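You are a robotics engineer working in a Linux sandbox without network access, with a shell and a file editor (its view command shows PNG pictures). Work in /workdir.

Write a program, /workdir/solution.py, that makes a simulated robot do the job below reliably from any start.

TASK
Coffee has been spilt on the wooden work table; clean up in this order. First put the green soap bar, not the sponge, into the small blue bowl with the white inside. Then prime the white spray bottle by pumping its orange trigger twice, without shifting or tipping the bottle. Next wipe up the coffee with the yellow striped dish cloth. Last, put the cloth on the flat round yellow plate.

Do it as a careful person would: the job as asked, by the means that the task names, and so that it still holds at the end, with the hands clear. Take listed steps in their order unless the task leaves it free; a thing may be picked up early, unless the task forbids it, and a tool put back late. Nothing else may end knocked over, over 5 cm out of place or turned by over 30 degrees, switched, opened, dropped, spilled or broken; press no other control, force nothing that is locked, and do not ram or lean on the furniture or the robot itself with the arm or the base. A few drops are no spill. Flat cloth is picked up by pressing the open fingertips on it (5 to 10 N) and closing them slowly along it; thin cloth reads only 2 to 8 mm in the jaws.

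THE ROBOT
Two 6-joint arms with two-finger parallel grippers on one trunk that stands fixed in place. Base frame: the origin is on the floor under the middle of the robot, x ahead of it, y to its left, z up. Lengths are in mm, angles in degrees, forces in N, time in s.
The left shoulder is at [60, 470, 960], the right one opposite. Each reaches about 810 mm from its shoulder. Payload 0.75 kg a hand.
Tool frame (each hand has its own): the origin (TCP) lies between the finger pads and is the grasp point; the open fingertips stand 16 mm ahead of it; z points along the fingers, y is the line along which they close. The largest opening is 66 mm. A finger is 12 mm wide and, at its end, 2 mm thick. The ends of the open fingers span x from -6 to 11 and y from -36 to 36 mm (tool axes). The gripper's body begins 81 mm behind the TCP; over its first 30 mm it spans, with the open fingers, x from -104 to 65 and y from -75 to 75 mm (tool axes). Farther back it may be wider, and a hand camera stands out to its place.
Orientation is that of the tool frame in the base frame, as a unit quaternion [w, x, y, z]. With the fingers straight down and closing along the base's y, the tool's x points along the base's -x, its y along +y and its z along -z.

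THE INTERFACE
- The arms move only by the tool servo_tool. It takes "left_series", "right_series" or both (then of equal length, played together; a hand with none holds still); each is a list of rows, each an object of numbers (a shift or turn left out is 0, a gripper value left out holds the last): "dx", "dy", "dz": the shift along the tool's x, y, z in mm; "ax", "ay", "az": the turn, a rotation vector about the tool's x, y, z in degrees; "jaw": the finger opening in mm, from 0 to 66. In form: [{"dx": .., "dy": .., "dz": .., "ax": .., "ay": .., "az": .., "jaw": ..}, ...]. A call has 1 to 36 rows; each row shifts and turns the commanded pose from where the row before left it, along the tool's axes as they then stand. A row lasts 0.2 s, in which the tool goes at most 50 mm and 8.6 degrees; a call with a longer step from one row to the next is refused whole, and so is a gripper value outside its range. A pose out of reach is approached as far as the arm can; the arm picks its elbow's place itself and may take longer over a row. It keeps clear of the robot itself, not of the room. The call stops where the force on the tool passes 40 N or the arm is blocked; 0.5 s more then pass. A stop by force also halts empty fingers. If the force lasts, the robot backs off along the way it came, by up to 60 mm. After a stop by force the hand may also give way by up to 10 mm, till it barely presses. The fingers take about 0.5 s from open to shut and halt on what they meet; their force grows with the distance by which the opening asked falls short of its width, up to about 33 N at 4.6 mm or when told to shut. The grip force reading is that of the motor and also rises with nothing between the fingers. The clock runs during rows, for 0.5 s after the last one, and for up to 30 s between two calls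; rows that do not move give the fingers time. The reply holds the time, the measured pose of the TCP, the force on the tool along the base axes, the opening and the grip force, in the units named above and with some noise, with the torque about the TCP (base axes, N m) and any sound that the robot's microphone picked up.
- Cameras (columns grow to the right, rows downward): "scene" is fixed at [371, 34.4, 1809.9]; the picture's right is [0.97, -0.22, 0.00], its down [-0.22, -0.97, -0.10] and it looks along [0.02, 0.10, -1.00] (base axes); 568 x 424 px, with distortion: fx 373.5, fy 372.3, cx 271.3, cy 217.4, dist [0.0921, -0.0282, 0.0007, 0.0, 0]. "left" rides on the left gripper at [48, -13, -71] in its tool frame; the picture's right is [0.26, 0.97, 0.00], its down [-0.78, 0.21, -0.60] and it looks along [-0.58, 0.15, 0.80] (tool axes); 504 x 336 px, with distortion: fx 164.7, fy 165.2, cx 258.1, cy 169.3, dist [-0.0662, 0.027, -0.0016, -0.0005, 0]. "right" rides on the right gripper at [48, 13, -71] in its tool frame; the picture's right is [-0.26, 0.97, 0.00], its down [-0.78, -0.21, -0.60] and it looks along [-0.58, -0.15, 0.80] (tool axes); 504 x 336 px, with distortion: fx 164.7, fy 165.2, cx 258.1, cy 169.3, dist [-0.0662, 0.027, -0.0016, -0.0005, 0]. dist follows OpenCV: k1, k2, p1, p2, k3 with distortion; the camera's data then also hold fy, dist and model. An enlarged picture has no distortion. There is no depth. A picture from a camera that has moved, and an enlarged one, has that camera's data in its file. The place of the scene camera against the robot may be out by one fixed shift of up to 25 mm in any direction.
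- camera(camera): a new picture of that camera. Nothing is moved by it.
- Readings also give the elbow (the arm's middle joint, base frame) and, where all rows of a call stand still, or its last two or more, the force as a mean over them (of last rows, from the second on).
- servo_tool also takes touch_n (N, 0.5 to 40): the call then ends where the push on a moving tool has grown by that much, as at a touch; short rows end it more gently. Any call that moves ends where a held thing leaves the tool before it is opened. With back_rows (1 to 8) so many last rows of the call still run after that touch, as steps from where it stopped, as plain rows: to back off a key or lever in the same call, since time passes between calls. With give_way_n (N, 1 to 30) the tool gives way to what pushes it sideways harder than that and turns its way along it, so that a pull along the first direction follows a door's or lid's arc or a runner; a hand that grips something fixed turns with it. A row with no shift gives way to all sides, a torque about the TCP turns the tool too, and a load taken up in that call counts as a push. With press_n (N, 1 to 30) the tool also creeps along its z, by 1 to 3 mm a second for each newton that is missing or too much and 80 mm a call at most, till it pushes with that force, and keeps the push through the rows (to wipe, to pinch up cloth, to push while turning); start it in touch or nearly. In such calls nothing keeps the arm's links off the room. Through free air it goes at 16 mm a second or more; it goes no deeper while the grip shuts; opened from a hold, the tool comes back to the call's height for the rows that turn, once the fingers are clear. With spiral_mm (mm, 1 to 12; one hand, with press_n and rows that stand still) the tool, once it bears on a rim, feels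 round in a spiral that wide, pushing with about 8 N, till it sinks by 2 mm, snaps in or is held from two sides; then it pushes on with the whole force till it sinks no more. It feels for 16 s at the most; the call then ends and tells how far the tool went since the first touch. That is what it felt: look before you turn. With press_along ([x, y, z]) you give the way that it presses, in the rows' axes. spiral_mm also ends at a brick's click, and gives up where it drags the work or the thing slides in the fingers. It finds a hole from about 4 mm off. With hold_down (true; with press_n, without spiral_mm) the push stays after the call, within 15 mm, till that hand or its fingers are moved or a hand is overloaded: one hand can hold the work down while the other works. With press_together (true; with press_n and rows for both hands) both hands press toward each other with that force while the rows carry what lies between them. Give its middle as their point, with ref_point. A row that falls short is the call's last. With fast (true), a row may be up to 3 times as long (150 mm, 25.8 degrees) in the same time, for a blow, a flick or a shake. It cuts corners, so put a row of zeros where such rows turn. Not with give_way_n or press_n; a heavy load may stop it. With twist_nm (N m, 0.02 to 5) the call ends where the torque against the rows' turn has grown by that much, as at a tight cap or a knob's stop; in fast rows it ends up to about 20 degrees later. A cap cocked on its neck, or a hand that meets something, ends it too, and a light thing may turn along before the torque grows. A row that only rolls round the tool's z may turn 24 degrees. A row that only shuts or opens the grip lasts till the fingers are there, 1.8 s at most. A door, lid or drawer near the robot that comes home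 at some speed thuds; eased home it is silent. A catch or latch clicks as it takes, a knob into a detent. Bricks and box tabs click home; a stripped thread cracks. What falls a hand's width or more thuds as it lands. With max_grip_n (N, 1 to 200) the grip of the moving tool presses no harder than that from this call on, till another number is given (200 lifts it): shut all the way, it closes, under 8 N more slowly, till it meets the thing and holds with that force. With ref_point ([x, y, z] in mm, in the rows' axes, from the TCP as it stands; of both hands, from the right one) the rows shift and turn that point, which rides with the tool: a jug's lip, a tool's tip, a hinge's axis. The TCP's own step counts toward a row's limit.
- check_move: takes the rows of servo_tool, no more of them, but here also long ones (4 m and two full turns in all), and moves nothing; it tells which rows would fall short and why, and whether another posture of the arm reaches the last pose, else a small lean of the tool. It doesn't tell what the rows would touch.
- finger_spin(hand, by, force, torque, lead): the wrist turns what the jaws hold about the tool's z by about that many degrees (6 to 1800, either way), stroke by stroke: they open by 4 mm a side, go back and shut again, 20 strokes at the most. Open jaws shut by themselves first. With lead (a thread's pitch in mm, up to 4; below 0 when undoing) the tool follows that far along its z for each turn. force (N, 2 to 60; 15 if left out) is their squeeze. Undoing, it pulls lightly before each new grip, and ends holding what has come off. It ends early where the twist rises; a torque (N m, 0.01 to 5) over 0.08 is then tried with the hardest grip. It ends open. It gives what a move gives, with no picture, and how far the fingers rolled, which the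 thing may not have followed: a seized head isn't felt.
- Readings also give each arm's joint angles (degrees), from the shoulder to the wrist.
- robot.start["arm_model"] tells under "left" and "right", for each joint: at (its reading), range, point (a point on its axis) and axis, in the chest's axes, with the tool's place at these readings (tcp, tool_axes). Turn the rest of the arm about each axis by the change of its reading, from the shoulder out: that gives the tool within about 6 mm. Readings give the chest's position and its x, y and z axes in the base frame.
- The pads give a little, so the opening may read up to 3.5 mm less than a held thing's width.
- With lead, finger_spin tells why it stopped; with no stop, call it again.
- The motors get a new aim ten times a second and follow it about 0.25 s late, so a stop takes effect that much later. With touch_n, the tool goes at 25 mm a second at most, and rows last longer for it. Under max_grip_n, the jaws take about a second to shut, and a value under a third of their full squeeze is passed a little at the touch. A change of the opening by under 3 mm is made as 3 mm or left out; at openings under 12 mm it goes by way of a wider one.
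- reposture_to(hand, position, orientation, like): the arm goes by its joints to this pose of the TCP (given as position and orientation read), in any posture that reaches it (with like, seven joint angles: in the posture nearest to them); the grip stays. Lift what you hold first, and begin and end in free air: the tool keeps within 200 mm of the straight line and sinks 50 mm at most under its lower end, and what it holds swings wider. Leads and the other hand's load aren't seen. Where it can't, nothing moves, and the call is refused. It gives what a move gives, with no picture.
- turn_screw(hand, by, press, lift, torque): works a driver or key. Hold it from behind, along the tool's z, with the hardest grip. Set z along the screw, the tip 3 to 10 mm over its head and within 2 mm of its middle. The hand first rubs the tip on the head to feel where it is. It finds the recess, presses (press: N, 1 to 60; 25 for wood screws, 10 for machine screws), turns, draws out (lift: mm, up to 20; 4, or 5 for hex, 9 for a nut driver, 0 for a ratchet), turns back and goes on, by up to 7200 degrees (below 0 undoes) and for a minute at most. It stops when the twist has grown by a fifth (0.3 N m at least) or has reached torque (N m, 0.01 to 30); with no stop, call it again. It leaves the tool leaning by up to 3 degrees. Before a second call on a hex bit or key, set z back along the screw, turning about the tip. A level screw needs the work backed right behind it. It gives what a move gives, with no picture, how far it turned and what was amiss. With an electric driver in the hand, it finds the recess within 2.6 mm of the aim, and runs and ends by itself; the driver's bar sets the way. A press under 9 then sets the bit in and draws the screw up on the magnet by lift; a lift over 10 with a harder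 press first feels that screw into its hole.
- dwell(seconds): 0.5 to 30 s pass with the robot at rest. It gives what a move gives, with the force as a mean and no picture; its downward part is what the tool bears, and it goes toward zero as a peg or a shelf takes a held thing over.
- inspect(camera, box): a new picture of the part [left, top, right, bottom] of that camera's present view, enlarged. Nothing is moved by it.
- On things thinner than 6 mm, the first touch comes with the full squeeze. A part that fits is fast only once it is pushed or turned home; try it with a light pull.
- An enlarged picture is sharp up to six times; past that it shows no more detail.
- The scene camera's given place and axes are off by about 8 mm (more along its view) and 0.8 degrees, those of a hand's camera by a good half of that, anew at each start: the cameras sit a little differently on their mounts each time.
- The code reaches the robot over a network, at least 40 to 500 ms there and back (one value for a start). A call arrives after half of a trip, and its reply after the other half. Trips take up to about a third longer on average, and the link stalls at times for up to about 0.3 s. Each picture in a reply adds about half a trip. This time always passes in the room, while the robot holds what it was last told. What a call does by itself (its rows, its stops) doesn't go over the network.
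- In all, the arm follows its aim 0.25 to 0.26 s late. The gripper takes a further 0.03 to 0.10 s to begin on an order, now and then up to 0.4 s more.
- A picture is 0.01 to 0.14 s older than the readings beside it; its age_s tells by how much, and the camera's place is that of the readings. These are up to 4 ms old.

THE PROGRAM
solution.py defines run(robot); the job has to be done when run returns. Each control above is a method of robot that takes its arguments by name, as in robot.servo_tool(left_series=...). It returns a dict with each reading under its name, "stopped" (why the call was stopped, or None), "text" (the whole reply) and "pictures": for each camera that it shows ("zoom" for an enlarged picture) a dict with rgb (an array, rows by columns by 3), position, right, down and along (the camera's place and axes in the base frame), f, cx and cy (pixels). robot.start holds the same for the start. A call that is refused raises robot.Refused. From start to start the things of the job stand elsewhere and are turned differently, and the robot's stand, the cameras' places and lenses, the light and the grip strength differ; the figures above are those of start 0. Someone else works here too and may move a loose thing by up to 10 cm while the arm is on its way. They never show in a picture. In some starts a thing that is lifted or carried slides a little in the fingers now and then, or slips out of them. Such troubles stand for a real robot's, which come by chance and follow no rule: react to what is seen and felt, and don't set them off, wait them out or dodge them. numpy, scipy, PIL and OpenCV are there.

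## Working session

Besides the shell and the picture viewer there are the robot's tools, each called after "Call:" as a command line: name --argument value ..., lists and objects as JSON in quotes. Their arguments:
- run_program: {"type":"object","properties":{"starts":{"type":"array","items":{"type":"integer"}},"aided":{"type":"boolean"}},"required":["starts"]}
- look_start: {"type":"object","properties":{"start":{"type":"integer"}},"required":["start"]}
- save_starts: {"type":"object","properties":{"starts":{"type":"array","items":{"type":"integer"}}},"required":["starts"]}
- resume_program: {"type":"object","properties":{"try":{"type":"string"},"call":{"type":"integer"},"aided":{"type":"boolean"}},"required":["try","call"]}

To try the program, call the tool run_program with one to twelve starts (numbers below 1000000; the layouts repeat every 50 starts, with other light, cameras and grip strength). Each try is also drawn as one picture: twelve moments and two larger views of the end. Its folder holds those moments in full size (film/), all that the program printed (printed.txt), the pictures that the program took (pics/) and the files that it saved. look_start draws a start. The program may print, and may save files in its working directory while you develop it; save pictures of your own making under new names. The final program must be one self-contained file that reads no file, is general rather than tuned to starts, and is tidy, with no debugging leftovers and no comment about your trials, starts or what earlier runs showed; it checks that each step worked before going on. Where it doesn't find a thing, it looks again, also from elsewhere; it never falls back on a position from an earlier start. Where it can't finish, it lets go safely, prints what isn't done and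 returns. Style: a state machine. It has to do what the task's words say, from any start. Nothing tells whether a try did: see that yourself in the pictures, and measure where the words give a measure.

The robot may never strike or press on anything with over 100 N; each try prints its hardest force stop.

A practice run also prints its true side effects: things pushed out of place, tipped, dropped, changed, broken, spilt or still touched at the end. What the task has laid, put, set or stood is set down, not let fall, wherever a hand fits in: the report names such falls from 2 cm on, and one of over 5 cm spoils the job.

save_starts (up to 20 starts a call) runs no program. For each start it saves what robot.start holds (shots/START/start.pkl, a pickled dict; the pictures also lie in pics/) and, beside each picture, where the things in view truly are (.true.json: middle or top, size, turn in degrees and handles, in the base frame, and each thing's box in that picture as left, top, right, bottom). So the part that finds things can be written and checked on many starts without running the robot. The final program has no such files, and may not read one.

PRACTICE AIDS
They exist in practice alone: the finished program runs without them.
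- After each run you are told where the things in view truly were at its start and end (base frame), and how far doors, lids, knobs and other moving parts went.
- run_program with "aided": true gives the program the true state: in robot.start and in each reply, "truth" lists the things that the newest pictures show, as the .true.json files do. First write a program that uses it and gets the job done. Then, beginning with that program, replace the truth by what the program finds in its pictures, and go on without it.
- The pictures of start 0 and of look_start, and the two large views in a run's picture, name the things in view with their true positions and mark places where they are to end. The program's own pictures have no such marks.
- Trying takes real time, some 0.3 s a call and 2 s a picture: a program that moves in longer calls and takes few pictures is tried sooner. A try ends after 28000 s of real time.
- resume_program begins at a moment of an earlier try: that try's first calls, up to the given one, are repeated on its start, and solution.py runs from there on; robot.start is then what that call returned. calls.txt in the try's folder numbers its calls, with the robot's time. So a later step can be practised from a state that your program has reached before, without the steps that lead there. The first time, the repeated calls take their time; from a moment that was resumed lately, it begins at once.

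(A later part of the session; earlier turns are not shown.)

```bash
cd /workdir && wc -l src/*.py && cat runs/027_start2/printed.txt | tail -20; echo ----; cat runs/027_start2/calls.txt | cut -c1-200; echo ---; grep -v "truth\|bottle \[" runs/027_start2/log.txt | cut -c1-180 | tail -20; ls runs/027_start2
```

```text
  120 src/p1_base.py
  340 src/p2_vision.py
  117 src/p3_arm.py
  441 src/p4_job.py
 1018 total
----
1 4.4 s servo_tool
2 5.8 s servo_tool
3 8.5 s servo_tool
4 9.9 s servo_tool
5 10.0 s camera
6 10.6 s camera
7 15.5 s servo_tool
8 15.5 s camera
---
   4.4 #1 l begin/park/travel/move P=[ 168.5  241.3 1015.9] e=[-1.5  6.3 -4.1] F=[-4. 12. -5.] q=[ 65 -18 118  -1  82   0] j=66.0 
   5.8 #2 l begin/set_jaw P=[ 168.6  240.8 1016.2] e=[-1.4  5.8 -3.8] F=[-4. 11. -4.] q=[ 65 -18 117  -1  82   0] j=66.0 
   8.5 #3 r begin/park/travel/move P=[ 170.4 -234.4 1019.7] e=[ 0.4  0.6 -0.3] F=[ 6. 10.  4.] q=[ 65 -18 116   0  82   0] j=66.0 
   9.9 #4 r begin/set_jaw P=[ 170.2 -234.5 1019.6] e=[ 0.2  0.5 -0.4] F=[ 6. 11.  4.] q=[ 65 -18 116   0  82   0] j=66.0 
   9.9    scene v0
   9.9    scene v1
   9.9    find_plate [531. 334. 879.] yaw 0 [0.83]
   9.9    find_bowl [439. 164. 921.] yaw 0 [0.89]
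   9.9    find_cloth [ 517.4 -161.8  868. ] n=5890 depth=53 []
   9.9    find_soap None [0.0]
   9.9    find_soap [532.8 332.6 900. ] yaw 91 [0.33]
   9.9    find_spill [541.1 -10.2 860. ] n=1223 depth=32 []
  15.5 #7 l take_soap/travel/move P=[ 531.8  357.5 1002.7] e=[-0.6  0.9 -4.2] F=[-23.   1.  -8.] q=[  8  24  69  14  85 -82] j=66.0 
calls.txt
film
film.png
log.txt
pics
printed.txt
solution.py
view000.pkl
view001.pkl
```

```bash
cd /workdir && cat src/p1_base.py src/p2_vision.py
```

```text
"""Cleans up spilt coffee: soap into the bowl, prime the spray bottle, wipe, cloth onto the plate.

The scene camera's picture of the table is the map in which everything is placed. The hand
cameras find their own place in that map from the wood grain, which corrects the arms' readings.
Lengths are in mm, angles in degrees, forces in N.
"""
import contextlib
import copy
import itertools
from collections import Counter, namedtuple

import cv2
import numpy as np
from scipy.ndimage import map_coordinates
from scipy.optimize import least_squares
from scipy.spatial.transform import Rotation

UP = np.array([0.0, 0.0, 1.0])

# The table, the part of it that is searched, and the things on it.
TABLE = 860.0
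WORK_MIDDLE, WORK_HALF = np.array([550.0, 110.0, TABLE]), np.array([260.0, 470.0])
PLATE_RADIUS, PLATE_RIM, PLATE_FLOOR = 90.0, TABLE + 19, TABLE + 8
BOWL_RADIUS, BOWL_RIM, BOWL_SEAT = 61.0, TABLE + 61, TABLE + 37
SOAP_HEIGHT = 32.0
BOTTLE_RADIUS, BOTTLE_TOP, COLLAR = 36.0, TABLE + 272, TABLE + 209

# The robot.
SHOULDERS = {'left': np.array([60.0, 470.0, 960.0]), 'right': np.array([60.0, -470.0, 960.0])}
WRIST_REACH = 575.0
WRIST_TO_TCP, TCP_TO_TIP = 199.7, 16.4
OPEN = 66.0

MOST_TROUBLES = 10


class Trouble(Exception):
    """A step did not go as planned."""


# ---------------------------------------------------------------- geometry

def unit(vector):
    return np.asarray(vector, float) / np.linalg.norm(vector)


def bearing(degrees):
    return np.array([np.cos(np.radians(degrees)), np.sin(np.radians(degrees)), 0.0])


def azimuth(vector):
    return np.degrees(np.arctan2(vector[1], vector[0]))


def wrap(degrees, period=360):
    return (degrees + period / 2) % period - period / 2


def spun(degrees):
    return Rotation.from_rotvec(np.radians(degrees)).as_matrix()


def spin_of(axes):
    return np.degrees(Rotation.from_matrix(axes).as_rotvec())


def level(point, z):
    return np.array([point[0], point[1], z])


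def apart(a, b):
    """Horizontal distance."""
    return np.linalg.norm(np.asarray(a)[..., :2] - np.asarray(b)[..., :2], axis=-1)


def gap(points, middle, radius, top):
    """How far the nearest of the points stays from an upright cylinder."""
    return np.maximum(apart(points, middle) - radius, points[:, 2] - top).min()


def stance(heading, tilt):
    """Tool axes with level fingertips and the fingers swung from straight down toward a heading."""
    along = bearing(heading) * np.sin(np.radians(tilt)) - UP * np.cos(np.radians(tilt))
    across = bearing(heading + 90)
    return np.column_stack([np.cross(across, along), across, along])


def pose_of(tip, heading, tilt):
    """The place and axes of the tool for a stance with the fingertips at a point."""
    axes = stance(heading, tilt)
    return tip - TCP_TO_TIP * axes[:, 2], axes


def lattice(*axes):
    return np.stack(np.meshgrid(*axes, indexing='ij'), -1).reshape(-1, len(axes))


def ring(radius, z=0.0, count=36, squash=1.0):
    angles = np.linspace(0, 2 * np.pi, count, endpoint=False)
    return np.c_[radius * np.cos(angles), squash * radius * np.sin(angles), np.full(count, z)]


def rectangle(back, front, half_width, heights):
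    """Points along the sides of a rectangle at each height, leaving out the corners."""
    return np.r_[lattice(np.linspace(back + 6, front - 6, 14), [-half_width, half_width], heights),
                 lattice([back, front], np.linspace(-0.6, 0.6, 7) * half_width, heights)]


def ramp(value, zero, one):
    return np.clip((value - zero) / (one - zero), 0, 1).astype(np.float32)


def disc(diameter):
    return cv2.getStructuringElement(cv2.MORPH_ELLIPSE, (int(diameter) | 1,) * 2)


def sample(field, pixels, outside='constant'):
    return map_coordinates(field, [pixels[..., 1], pixels[..., 0]], order=1, mode=outside)


# ---------------------------------------------------------------- pictures

class View:
    """A picture, the place of its camera, and how well each pixel matches the things' colours."""

    def __init__(self, picture, white=None):
        self.rgb = picture['rgb']
        self.origin = np.array(picture['position'], float)
        self.axes = np.column_stack([picture['right'], picture['down'], picture['along']]).astype(float)
        self.lens = np.array([[picture['f'], 0, picture['cx']],
                              [0, picture.get('fy', picture['f']), picture['cy']], [0, 0, 1.0]])
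        self.distortion = np.array(picture.get('dist', np.zeros(5)), float)
        self.white = self.find_white() if white is None else white
        self.colours = self.classify()

    def find_white(self):
        """The colour of the white things on the table; they hold the most blue."""
        pixels = Overhead(self, TABLE, WORK_MIDDLE, WORK_HALF, 4.0).of(self.rgb).reshape(-1, 3)
        pixels = pixels[pixels.max(1) > 60]
        if len(pixels) < 200:
            pixels = self.rgb.reshape(-1, 3)
        return np.median(pixels[pixels[:, 2] >= np.percentile(pixels[:, 2], 98)], axis=0)

    def classify(self):
        red, green, blue = np.moveaxis((self.rgb + 8.0) / (self.white + 8.0), -1, 0)
        redder, yellower = np.log(red / green), np.log(green / blue)
        warmth, fading = redder + yellower, 1.2 - np.minimum(green, 1)  # bright colours lose their tint
        bright, pale = ramp(np.minimum(red, green), 0.38, 0.52), ramp(redder, 0.16, 0.07) * ramp(green, 0.48, 0.62)
        yellow = bright * ramp(yellower - 2.5 * redder, 0.2, 0.5) * ramp(redder, 0.45, 0.35)
        return {
            'white': pale * ramp(yellower, 0.2, 0.08) * ramp(warmth, -0.35, -0.15),
            'soap': bright * ramp(redder, 0.2, 0.14) * ramp(redder / fading, 0.38, 0.27)
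            * ramp(yellower / fading, 0.38, 0.56) * ramp(yellower / fading, 2.1, 1.6),
            'yellow': yellow,
            'cloth': np.maximum(yellow, bright * pale * ramp(yellower, 0.08, 0.18)),
            'blue': ramp(blue, 0.25, 0.4) * ramp(warmth, 0.02, -0.33),
            'orange': ramp(red, 0.4, 0.6) * ramp(redder, 0.25, 0.45) * ramp(warmth, 1.05, 1.65),
            'coffee': ramp(red, 0.72, 0.58) * ramp(warmth, 0.8, 1.1),
            'wood': ramp(red, 0.5, 0.65) * ramp(redder, 0.08, 0.16) * ramp(warmth, 1.6, 1.3),
        }

    def placed(self, origin, axes):
        other = copy.copy(self)
        other.origin, other.axes = origin, axes
        return other

    def nudged(self, change):
        return self.placed(self.origin + change[:3], spun(change[3:]) @ self.axes)

    def project(self, points):
        local = (np.asarray(points, float) - self.origin) @ self.axes
        depth = np.maximum(local[..., 2], 1e-3)
        x, y = np.clip(local[..., 0] / depth, -9, 9), np.clip(local[..., 1] / depth, -9, 9)
        k1, k2, p1, p2, k3 = self.distortion
        r2 = np.minimum(x * x + y * y, 4.0)
        gain = 1 + r2 * (k1 + r2 * (k2 + r2 * k3))
        u = x * gain + 2 * p1 * x * y + p2 * (r2 + 2 * x * x)
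        v = y * gain + 2 * p2 * x * y + p1 * (r2 + 2 * y * y)
        return np.stack([u, v], -1) * self.lens.diagonal()[:2] + self.lens[:2, 2]

    def rays(self, pixels):
        flat = cv2.undistortPoints(pixels.reshape(-1, 1, 2).astype(float), self.lens, self.distortion)[:, 0]
        rays = np.c_[flat, np.ones(len(flat))] @ self.axes.T
        return rays / np.linalg.norm(rays, axis=1, keepdims=True)

    def on_table(self, pixels):
        rays = self.rays(pixels)
        return self.origin + rays * ((TABLE - self.origin[2]) / rays[:, 2])[:, None]


class Overhead:
    """A level rectangle of the room as a view shows it, redrawn to scale."""

    def __init__(self, view, z, middle, half, cell=1.0):
        half = np.broadcast_to(half, 2)
        self.corner, self.z, self.cell = middle[:2] - half, z, cell
        rows, columns = (2 * half / cell).astype(int)
        self.points = self.place(np.stack(np.meshgrid(np.arange(columns), np.arange(rows)), -1))
        self.pixels = view.project(self.points).astype(np.float32)

    def place(self, cells):
        xy = self.corner + np.asarray(cells, float)[..., ::-1] * self.cell
        return np.concatenate([xy, np.full(xy.shape[:-1] + (1,), self.z)], -1)

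    def of(self, field):
        return cv2.remap(field, self.pixels[..., 0], self.pixels[..., 1], cv2.INTER_LINEAR)

    def blobs(self, mask, filled, thinnest):
        """The connected parts of a mask, with narrow gaps filled and thin strips left out."""
        mask = cv2.morphologyEx(mask.astype(np.uint8), cv2.MORPH_CLOSE, disc(filled / self.cell))
        mask = cv2.morphologyEx(mask, cv2.MORPH_OPEN, disc(thinnest / self.cell))
        count, labels = cv2.connectedComponents(mask)
        return [labels == label for label in range(1, count)]

    def area(self, blob):
        return blob.sum() * self.cell ** 2

    def around(self, blob, width):
        return (cv2.dilate(blob.astype(np.uint8), disc(2 * width / self.cell)) > 0) & ~blob


class TableMap:
    """The wood grain as the scene camera sees it, to find where a hand camera truly is."""

    def __init__(self, view):
        self.sift = cv2.SIFT_create(contrastThreshold=0.02)
        self.points, self.marks = self.features(view, WORK_MIDDLE, WORK_HALF + 60)

    def features(self, view, middle, half):
        top = Overhead(view, TABLE, middle, half)
        grey = cv2.cvtColor(top.of(view.rgb), cv2.COLOR_RGB2GRAY).astype(np.float32)
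        lit = cv2.erode((grey > 35).astype(np.uint8), disc(5))
        tone = np.log(grey + 10) * lit
        mean = cv2.GaussianBlur(tone, (0, 0), 10) / (cv2.GaussianBlur(lit * 1.0, (0, 0), 10) + 1e-3)
        grain = np.clip(128 + (tone - mean) * lit * 500, 0, 255).astype(np.uint8)
        keys, marks = self.sift.detectAndCompute(grain, lit)
        return top.place(np.reshape([key.pt for key in keys], (-1, 2))), marks

    def locate(self, view):
        """The view with its camera at its true place, or None."""
        change = np.zeros(6)
        for gate in (80, 12):
            guess = view.nudged(change)
            points, marks = self.features(guess, view.origin + 150 * view.axes[:, 2], 300)
            if len(points) < 30:
                return None
            near = (apart(points[:, None], self.points[None]) < gate).astype(np.uint8)
            matches = [pair[0] for pair in cv2.BFMatcher().knnMatch(marks, self.marks, 2, near)
                       if len(pair) == 1 or len(pair) == 2 and pair[0].distance < 0.85 * pair[1].distance]
            if len(matches) < 30:
                return None
            seen, known = points[[m.queryIdx for m in matches]], self.points[[m.trainIdx for m in matches]]
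            good = cv2.findHomography(seen[:, :2], known[:, :2], cv2.RANSAC, 2.0, maxIters=5000)[1].ravel() > 0
            if good.sum() < 25:
                return None
            pixels, known = guess.project(seen[good]), known[good]
            change = least_squares(lambda x: (view.nudged(x).on_table(pixels) - known)[:, :2].ravel(),
                                   change, loss='cauchy', f_scale=0.7).x
        plausible = np.linalg.norm(change[:3]) < 70 and np.linalg.norm(change[3:]) < 12
        return view.nudged(change) if plausible else None


def fit_mount(view):
    """Where a hand camera sits on its gripper, from the outline of the dark, open fingers.

    The view is given and returned in tool axes, with the share of the outline that fits.
    """
    corners = np.array([[14.8, 44.8, -10], [9.6, 33, 16.4], [-0.75, 33, 16.4], [-21.5, 38.3, -45]])
    edges = [(a * [1, side, 1], b * [1, side, 1], share, side) for side in (1, -1)
             for a, b, count in zip(corners, corners[1:], (10, 8, 16)) for share in np.linspace(0.12, 0.88, count)]
    starts, ends, shares, sides = map(np.array, zip(*edges))
    points = starts + (ends - starts) * shares[:, None]

    def outward(guess):
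        run = guess.project(points + 0.01 * (ends - starts)) - guess.project(points)
        return np.c_[-run[:, 1], run[:, 0]] * (sides / np.linalg.norm(run, axis=1))[:, None]

    def miss(change):
        return ((view.nudged(change).project(points) - edge) * normals).sum(1)

    light = view.rgb.max(2).astype(np.float32)
    shifts = lattice(*[np.arange(-15, 15.1, 1.5)] * 3)
    field = cv2.GaussianBlur(np.clip(light, 40, 110), (0, 0), 1.5)
    pixels, normals = view.project(points - shifts[:, None]), outward(view)
    contrast = sample(field, pixels + 3 * normals, 'nearest') - sample(field, pixels - 3 * normals, 'nearest')
    change = np.r_[shifts[contrast.mean(1).argmax()], 0, 0, 0]
    field = cv2.GaussianBlur(light, (0, 0), 0.7)
    for reach in (5, 3, 2.5):
        pixels, normals = view.nudged(change).project(points), outward(view.nudged(change))
        steps = np.arange(-reach, reach + 0.01, 0.25)
        profile = sample(field, pixels[:, None] + normals[:, None] * steps[:, None], 'nearest')
        slope = np.gradient(cv2.GaussianBlur(profile, (7, 1), 1.5), axis=1)
        edge = pixels + normals * steps[slope.argmax(1)][:, None]
        weight = np.clip(slope.max(1) / 5, 0, 1) * (profile[:, 0] < 90)
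        change = least_squares(lambda x: np.r_[miss(x) * weight / 0.4, x[:3] / 5, x[3:] / 0.3],
                               change, loss='soft_l1').x
    return view.nudged(change), np.mean((np.abs(miss(change)) < 1) & (weight > 0.3))


# ---------------------------------------------------------------- finding the things

Thing = namedtuple('Thing', 'place yaw')
Patch = namedtuple('Patch', 'place points depths')


class Shape:
    """A rigid thing as groups of points, each with a colour that counts for it or against it."""

    def __init__(self, *groups):
        self.groups = groups

    def fit(self, view, guess, *stages):
        """Searches grids of (x, y, z, yaw), each given by its reaches and steps; returns the best and its score."""
        best = np.r_[guess.place, guess.yaw]
        for reaches, steps in stages:
            reaches, steps = np.broadcast_arrays(reaches, steps)
            poses = best + lattice(*[np.arange(-(r // s), r // s + 1) * s for r, s in zip(reaches, steps)])
            blur = max(0.5, 0.5 * steps[1] * view.lens[0, 0] / np.linalg.norm(best[:3] - view.origin))
            turns = spun(poses[:, 3:] * UP).transpose(0, 2, 1)
            scores = sum(weight * sample(cv2.GaussianBlur(view.colours[colour], (0, 0), blur),
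                                         view.project(points @ turns + poses[:, None, :3])).mean(1)
                         for colour, weight, points in self.groups)
            best = poses[scores.argmax()]
        return Thing(best[:3], best[3]), scores.max()


def head_shape(side):
    """The orange collar, trigger and nozzle, looked at along +y or -y: x toward the nozzle, origin under the collar."""
    outlines = [(0, [(16.4, 3), (16.4, 18)]), (0, [(-16.4, 18), (-16.4, 3)]),
                (-6, [(38.3, -7), (44.7, -7), (46.4, 14), (39.5, 36)]), (3, [(31, 33), (38.5, 13), (37.5, -5)]),
                (-7, [(48, 44), (58.5, 44), (58.5, 58), (48, 58)])]
    edge = [(16.4 * bearing(angle), -UP) for angle in range(-140, -39, 10)]
    for depth, corners in outlines:
        for a, b in itertools.pairwise(np.insert(np.array(corners, float), 1, depth, axis=1)):
            shares = np.arange(1, np.linalg.norm(b - a), 2.0)
            edge += [(a + share * unit(b - a), np.cross([0, 1, 0], unit(b - a))) for share in shares]
    points, normals = (np.array(part) * [1, side, 1] for part in zip(*edge))
    return Shape(('orange', 1, points - 1.5 * normals), ('orange', -1, points + 1.5 * normals))


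PLATE = Shape(('yellow', 0.6, np.r_[ring(79.5, -2), ring(85.5, -0.5)]),
              ('yellow', -0.3, np.r_[ring(73, -4), ring(92)]), ('white', 0.4, ring(66, -6)))
BOWL = Shape(('blue', 0.7, ring(59.4, count=60)), ('blue', -0.4, np.r_[ring(52), ring(67)]),
             ('white', 0.3, ring(51)), ('white', -0.3, ring(68)))
BOTTLE = Shape(('white', 0.4, np.r_[ring(45, 60, 8, 0.5), ring(46, 110, 12, 0.5), ring(22, 155, 6, 0.6)]),
               ('white', 0.3, lattice([-26, -10, 10, 28, 43], [-9, 9], [250, 266])),
               ('orange', 0.3, lattice([51, 56], [-3, 3], [258, 264])),
               ('white', -0.4, np.r_[ring(70, 0, 16, 0.65), lattice([-52, 56], [-10, 10], [264])]))
CROWN = Shape(('white', 1, rectangle(-18, 41, 10, [269])), ('white', -1, rectangle(-22, 47, 15, [269])))
SOAP = Shape(*[('soap', -0.5 * np.sign(out), rectangle(-39.5 - out, 39.5 + out, 27.3 + out, [-2, -28]))
               for out in (-4, -1.3, 1.3, 4)])


def find_round(shape, z, view, last=None, half=None):
    """Searches the table, or only so far round the last place; there a partly hidden thing counts too."""
    near, half = (last.place, (half, half)) if half else (WORK_MIDDLE, WORK_HALF)
    thing, score = shape.fit(view, Thing(level(near, z), 0), ((*half, 0, 0), 5), ((6, 6, 0, 0), 1))
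    return thing if score > (0.15 if last and apart(thing.place, last.place) < 15 else 0.3) else None


def find_plate(view, last=None, half=None):
    return find_round(PLATE, PLATE_RIM, view, last, half)


def find_bowl(view, last=None, half=None):
    return find_round(BOWL, BOWL_RIM, view, last, half)


def find_bottle(view):
    stages = ((*WORK_HALF, 0, 0), 10), ((12, 12, 0, 12), (3, 3, 1, 6))
    thing, score = max((BOTTLE.fit(view, Thing(WORK_MIDDLE, yaw), *stages) for yaw in range(10, 360, 20)),
                       key=lambda fit: fit[1])
    if score < 0.65:
        return None
    return CROWN.fit(view, thing, ((10, 10, 0, 28), (2, 2, 1, 4)), ((2, 2, 0, 4), (0.5, 0.5, 1, 1)))[0]


def find_head(view, guess, side, reach):
    """The underside of the bottle's collar, seen from one side."""
    head, score = head_shape(side).fit(view, guess, ((reach, reach, reach, 0), 3 if reach > 12 else 2),
                                       ((4, 8, 4, 0), (1, 2, 1, 1)), ((1.5, 3, 1.5, 0), (0.25, 0.5, 0.25, 1)))
    if score < 0.4:
        raise Trouble('the head of the bottle is not where it was')
    return head


def find_soap(view, z, last=None, half=None):
    """The middle of the soap's top, taken to lie at the height z, and the heading of its long side."""
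    top = Overhead(view, z, *((last.place, half) if half else (WORK_MIDDLE, WORK_HALF)))
    yellow = top.of(view.colours['yellow'])
    guesses = [Thing(level(last.place, z), last.yaw)] if half else []
    for blob in top.blobs(top.of(view.colours['soap']) > 0.5, 1, 21):
        middle, (length, width), angle = cv2.minAreaRect(top.points[blob][:, :2].astype(np.float32))
        if length < width:
            length, width, angle = width, length, angle + 90
        if 45 < length < 125 and 26 < width < 85 and yellow[blob].std() < 0.22:
            guesses.append(Thing(level(middle, z), angle))
    soap, score = max((SOAP.fit(view, guess, ((14, 14, 0, 8), (2, 2, 1, 4)), ((2, 2, 0, 3), (0.5, 0.5, 1, 1)))
                       for guess in guesses), key=lambda fit: fit[1], default=(None, 0))
    return soap if score > 0.15 else None


def as_patch(top, blob):
    depths = cv2.distanceTransform(blob.astype(np.uint8), cv2.DIST_L2, 3) * top.cell
    return Patch(top.points[blob].mean(0), top.points[blob], depths[blob])


def find_cloth(view, near=WORK_MIDDLE, half=WORK_HALF):
    """The points that the cloth covers, each with its distance from the cloth's edge."""
    top = Overhead(view, TABLE + 8, near, half, 2.0)
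    yellow = top.of(view.colours['yellow']) > 0.5
    blobs = [blob for blob in top.blobs(top.of(view.colours['cloth']) > 0.5, 5, 28)
             if top.area(blob) > 2500 and top.area(blob & yellow) > 0.3 * top.area(blob)]
    return as_patch(top, max(blobs, key=top.area)) if blobs else None


def find_spill(view):
    """The thickest dark brown blot that has wood all round it."""
    top = Overhead(view, TABLE, WORK_MIDDLE, WORK_HALF, 2.0)
    wood = top.of(view.colours['wood'])
    blots = [(as_patch(top, blob), wood[top.around(blob, 20)].mean())
             for blob in top.blobs(top.of(view.colours['coffee']) > 0.5, 5, 9)
             if 1200 < top.area(blob) < 25000 and blob[1:-1, 1:-1].sum() == blob.sum()]
    blots = [(patch.depths.max() * share, patch) for patch, share in blots if share > 0.6]
    return max(blots, key=lambda blot: blot[0])[1] if blots else None


def find_remains(view, spill):
    """The points of the spill that are still clearly darker than the wood round them."""
    top = Overhead(view, TABLE, spill.place, 90)
    green = top.of(view.rgb[..., 1])
    dark = cv2.morphologyEx((green < 0.7 * np.percentile(green, 60)).astype(np.uint8), cv2.MORPH_OPEN, disc(5))
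    return spill.points[sample(dark, (spill.points[:, :2] - top.corner)[:, ::-1]) > 0]


def find_peak(views, near):
    """The top of the hanging cloth, where the lines of sight to it from several views meet."""
    weights, targets = [0.05 * np.eye(3)], [0.05 * near]
    for view in views:
        mask = view.colours['cloth'] > 0.5
        labels = cv2.connectedComponents(cv2.morphologyEx(mask.astype(np.uint8), cv2.MORPH_OPEN, disc(3)))[1]
        if not labels.any():
            return None
        rays, labels = view.rays(np.argwhere(labels)[:, ::-1]), labels[labels > 0]
        close = np.linalg.norm(np.cross(rays, near - view.origin), axis=1) < 50
        if close.sum() < 100:
            return None
        rays = rays[close & (labels == np.bincount(labels[close]).argmax())]
        sight = unit(rays[np.argsort(rays[:, 2])[-8:]].mean(0))
        weights.append(np.eye(3) - np.outer(sight, sight))
        targets.append(weights[-1] @ view.origin)
    peak = np.linalg.lstsq(np.vstack(weights), np.hstack(targets), rcond=None)[0]
    return peak if np.linalg.norm(peak - near) < 50 else None


def cloth_has_moved(before, now, cloth):
    """Whether two views of one camera show much wood turned to cloth."""
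    top = Overhead(now, TABLE, cloth.place, 220, 2.0)
    covered = top.of(before.colours['wood'] * now.colours['yellow']) > 0.4
    return sum(map(top.area, top.blobs(covered, 15, 11))) > 1200
```

```bash
cd /workdir && cat src/p3_arm.py; cat dev/tail.py; cat build.sh
```

```text
# ---------------------------------------------------------------- the arms

def row(shift=(0, 0, 0), turn=(0, 0, 0), **jaw):
    return dict(zip(('dx', 'dy', 'dz', 'ax', 'ay', 'az'), map(float, (*shift, *turn))), **jaw)


def box(x, y, z):
    return lattice(*[np.linspace(low, high, int((high - low) / 25) + 2) for low, high in (x, y, z)])


# Points that fill the open hand, in tool axes: fingers, rail, camera, housing, wrist.
HAND = np.r_[box((-6, 11), (-36, 36), (0, 16)), box((-25, 25), (-55, 55), (-81, -35)),
             box((-30, 35), (-75, 75), (-111, -81)), box((30, 65), (-30, 30), (-111, -70)),
             box((-104, -30), (-28, 28), (-150, -81)), box((-40, 40), (-40, 40), (-240, -111))]


class Arm:
    """One arm, worked in the map's frame: its readings are corrected by what its camera sees."""

    def __init__(self, robot, name):
        self.robot, self.name, self.shoulder = robot, name, SHOULDERS[name]
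        self.shift, self.twist = np.zeros(3), np.eye(3)
        self.read(robot.start)
        self.aim, self.aim_axes = self.reading, self.reading_axes
        camera = View(robot.start['pictures'][name])
        self.mount = self.axes.T @ (camera.origin - self.place), self.axes.T @ camera.axes
        self.mount_fit = 0.6
        self.rest = None  # where what the hand holds can be set down

    @property
    def place(self):
        return self.reading + self.shift

    @property
    def axes(self):
        return self.reading_axes @ self.twist

    def read(self, reply):
        self.reading = np.array(reply[f'{self.name}_position'], float)
        self.reading_axes = Rotation.from_quat(np.roll(reply[f'{self.name}_orientation'], -1)).as_matrix()
        self.opening = reply[f'{self.name}_opening']

    def heading_to(self, place):
        return azimuth(place - self.shoulder)

    def spare_reach(self, place, axes):
        wrist = place - self.shift - WRIST_TO_TCP * axes[:, 2]
        return WRIST_REACH - np.linalg.norm(wrist - self.shoulder)

    def view(self):
        view = View(self.robot.camera(camera=self.name)['pictures'][self.name])
        if self.mount_fit < 0.9 and self.opening > OPEN - 1.5:
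            fitted, share = fit_mount(view.placed(*self.mount))
            if share > self.mount_fit:
                self.mount, self.mount_fit = (fitted.origin, fitted.axes), share
        return view.placed(self.place + self.axes @ self.mount[0], self.axes @ self.mount[1])

    def look(self, table):
        """A view from the hand's camera; where the map shows its true place, the correction is renewed."""
        view = self.view()
        located = table.locate(view)
        if located:
            axes = located.axes @ self.mount[1].T
            self.shift = located.origin - axes @ self.mount[0] - self.reading
            self.twist = self.reading_axes.T @ axes
        return located or view

    def play(self, rows, **options):
        """Runs rows and keeps track of the commanded pose, which a stop or the end of the reach sets anew."""
        for first in range(0, len(rows), 36):
            series = rows[first:first + 36]
            reply = self.robot.servo_tool(**{f'{self.name}_series': series}, **options)
            self.read(reply)
            for step in series:
                self.aim = self.aim + self.aim_axes @ [step['dx'], step['dy'], step['dz']]
                self.aim_axes = self.aim_axes @ spun([step['ax'], step['ay'], step['az']])
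            far_off = np.linalg.norm(self.reading - self.aim) > 45
            if reply['stopped'] or far_off or 'out of reach' in reply['text']:
                self.aim, self.aim_axes = self.reading, self.reading_axes
            if reply['stopped'] or far_off:
                raise Trouble(reply['stopped'] or f'the {self.name} hand fell short of its goal')
        return reply

    def command(self, aim, aim_axes, step):
        shift, turn = aim - self.aim, spin_of(self.aim_axes.T @ aim_axes)
        count = int(max(np.linalg.norm(shift) / step, np.linalg.norm(turn) / min(7, step / 2.5))) + 1
        self.play([row((self.aim_axes @ spun(turn * i / count)).T @ shift / count, turn / count)
                   for i in range(count)] + [row()])

    def move(self, place, axes, step=30):
        """Commands a pose, along a straight line; friction leaves the hand some millimetres off it."""
        self.command(place - self.shift, axes @ self.twist.T, step)

    def move_by(self, shift, step=15):
        self.command(self.aim + shift, self.aim_axes, step)

    def trim(self, place, axes):
        """Adds what is still missing to the command; exact while the hand keeps going one way."""
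        self.command(self.aim + place - self.place, axes @ self.axes.T @ self.aim_axes, 20)

    def touch_down(self, press, lowest):
        """Lowers the hand until its command lies so much farther below it than in free air."""
        free = max(10, self.reading[2] - self.aim[2])
        while self.place[2] > lowest:
            height = self.reading[2]
            self.move_by(-3 * UP)
            lag = self.reading[2] - self.aim[2]
            if height - self.reading[2] > 2:
                free = lag
            if lag - free > press:
                return
        raise Trouble('nothing was felt under the hand')

    def set_jaw(self, *openings):
        self.play([row(jaw=float(opening)) for opening in openings] + [row()] * 3)



# ======== development logging
import pickle as _pickle, sys as _sys
np.set_printoptions(precision=1, suppress=True, linewidth=200)
_LOG = open('log.txt', 'w'); _VIEWS = []; _T = [0.0]
def _say(*a):
    print(f'{_T[0]:6.1f}', *a, file=_LOG, flush=True)
def _where():
    f = _sys._getframe(2); names = []
    while f and f.f_code.co_name not in ('run', '_run'):
        if not f.f_code.co_name.startswith(('_', '<')) and f.f_code.co_name not in ('play', 'command'): names.append(f.f_code.co_name)
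        f = f.f_back
    return '/'.join(names[::-1])
class _Robot:
    def __init__(s, robot): s.r = robot; s.start = robot.start; s.Refused = robot.Refused; s.last = robot.start; s.n = 0
    def __getattr__(s, name):
        def call(**kw):
            s.last = r = getattr(s.r, name)(**kw); s.n += 1
            if 't' in r: _T[0] = r['t']
            if r.get('truth') and name in ('camera', 'inspect'):
                _say('      truth', *[f"{t['name'][-10:]}={t.get('centre')}/{t.get('yaw','')}/{t.get('tilt','')}" for t in r['truth'] if t['name'] in ('olive oil soap bar', 'small blue bowl', 'spray bottle', 'dish cloth', 'side plate')])
            elif r.get('truth') and 'prime' in _where():
                _say('      bottle', *[f"{t.get('centre')}/{t.get('yaw','')}/{t.get('tilt','')} {t.get('now','')}" for t in r['truth'] if t['name'].startswith('spray bottle')])
            return r
        return call
_play = Arm.play
def _play2(s, rows, **kw):
    try: return _play(s, rows, **kw)
    finally:
        r = s.robot.last
        extra = [k + '=' + str(r[k])[:150] for k in r if k not in ('text', 'truth', 'pictures', 'stopped', 't', 'arm_model') and not k.startswith(('left_', 'right_', 'chest')) and 'joints allow' not in k and 'stops so far' not in k and 'stopped in' not in k]
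        _say(f"#{s.robot.n} {s.name[0]} {_where()} P={s.place} e={s.reading - s.aim} F={np.array(r[s.name + '_wrist_force']).round()} q={np.array(r[s.name + '_joint angles']).round().astype(int)[[0,1,3,4,5,6]]} j={s.opening}", ('STOP ' + r['stopped'][:200]) if r['stopped'] else '', *extra)
Arm.play = _play2
def _keep(v, tag):
    _VIEWS.append(dict(tag=tag, rgb=v.rgb, origin=v.origin, axes=v.axes, lens=v.lens, dist=v.distortion, white=v.white))
    _pickle.dump(_VIEWS[-1], open(f'view{len(_VIEWS) - 1:03d}.pkl', 'wb')); return len(_VIEWS) - 1
_look = Arm.look
def _look2(s, *a):
    old = s.shift; v = _look(s, *a)
    _say(f"   look v{_keep(v, _where())} {'NOFIX' if old is s.shift else ''} shift={s.shift} twist={spin_of(s.twist)} P={s.place} level={s.axes[2,1]*66:.1f} mount={s.mount[0]} {s.mount_fit:.2f} white={v.white}")
    return v
Arm.look = _look2
_view = Arm.view
def _view2(s):
    v = _view(s)
    if _sys._getframe(1).f_code.co_name != 'look': _say(f'   view v{_keep(v, _where())}')
    return v
Arm.view = _view2
def _wrap_view(name):
    old = getattr(Job, name)
    def new(s, *a):
        v = old(s, *a); _say(f'   {name} v{_keep(v, _where())}'); return v
    setattr(Job, name, new)
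_wrap_view('scene'); _wrap_view('close_up')
_fit = Shape.fit; _SC = []
def _fit2(s, *a):
    r = _fit(s, *a); _SC.append(round(float(r[1]), 2))
    if _sys._getframe(1).f_code.co_name[:5] not in ("find_", "<gene"): _say('   fit', r[0].place, r[0].yaw, _SC.pop())
    return r
Shape.fit = _fit2
def _wrap_find(name):
    old = globals()[name]
    def new(*a, **k):
        _SC.clear(); t = old(*a, **k)
        _say('   ' + name, None if t is None else (len(t) if t.ndim > 1 else f'{t} off {t - a[1]}') if isinstance(t, np.ndarray) else (f'{t.place} yaw {t.yaw:.0f}' if isinstance(t, Thing) else f'{t.place} n={len(t.points)} depth={t.depths.max():.0f}'), _SC[-2:] if len(_SC) < 9 else [max(_SC[:18])] + _SC[18:]); return t
    globals()[name] = new
for _n in [n for n in list(globals()) if n.startswith('find_') and n != 'find_round']: _wrap_find(_n)
_run = run
def run(robot):
    _run(_Robot(robot))
#!/bin/bash
cd /workdir
cat src/p1_base.py src/p2_vision.py src/p3_arm.py src/p4_job.py > solution.py
[ "$1" = final ] || cat dev/tail.py >> solution.py
python3 -m py_compile solution.py && wc -l solution.py
```

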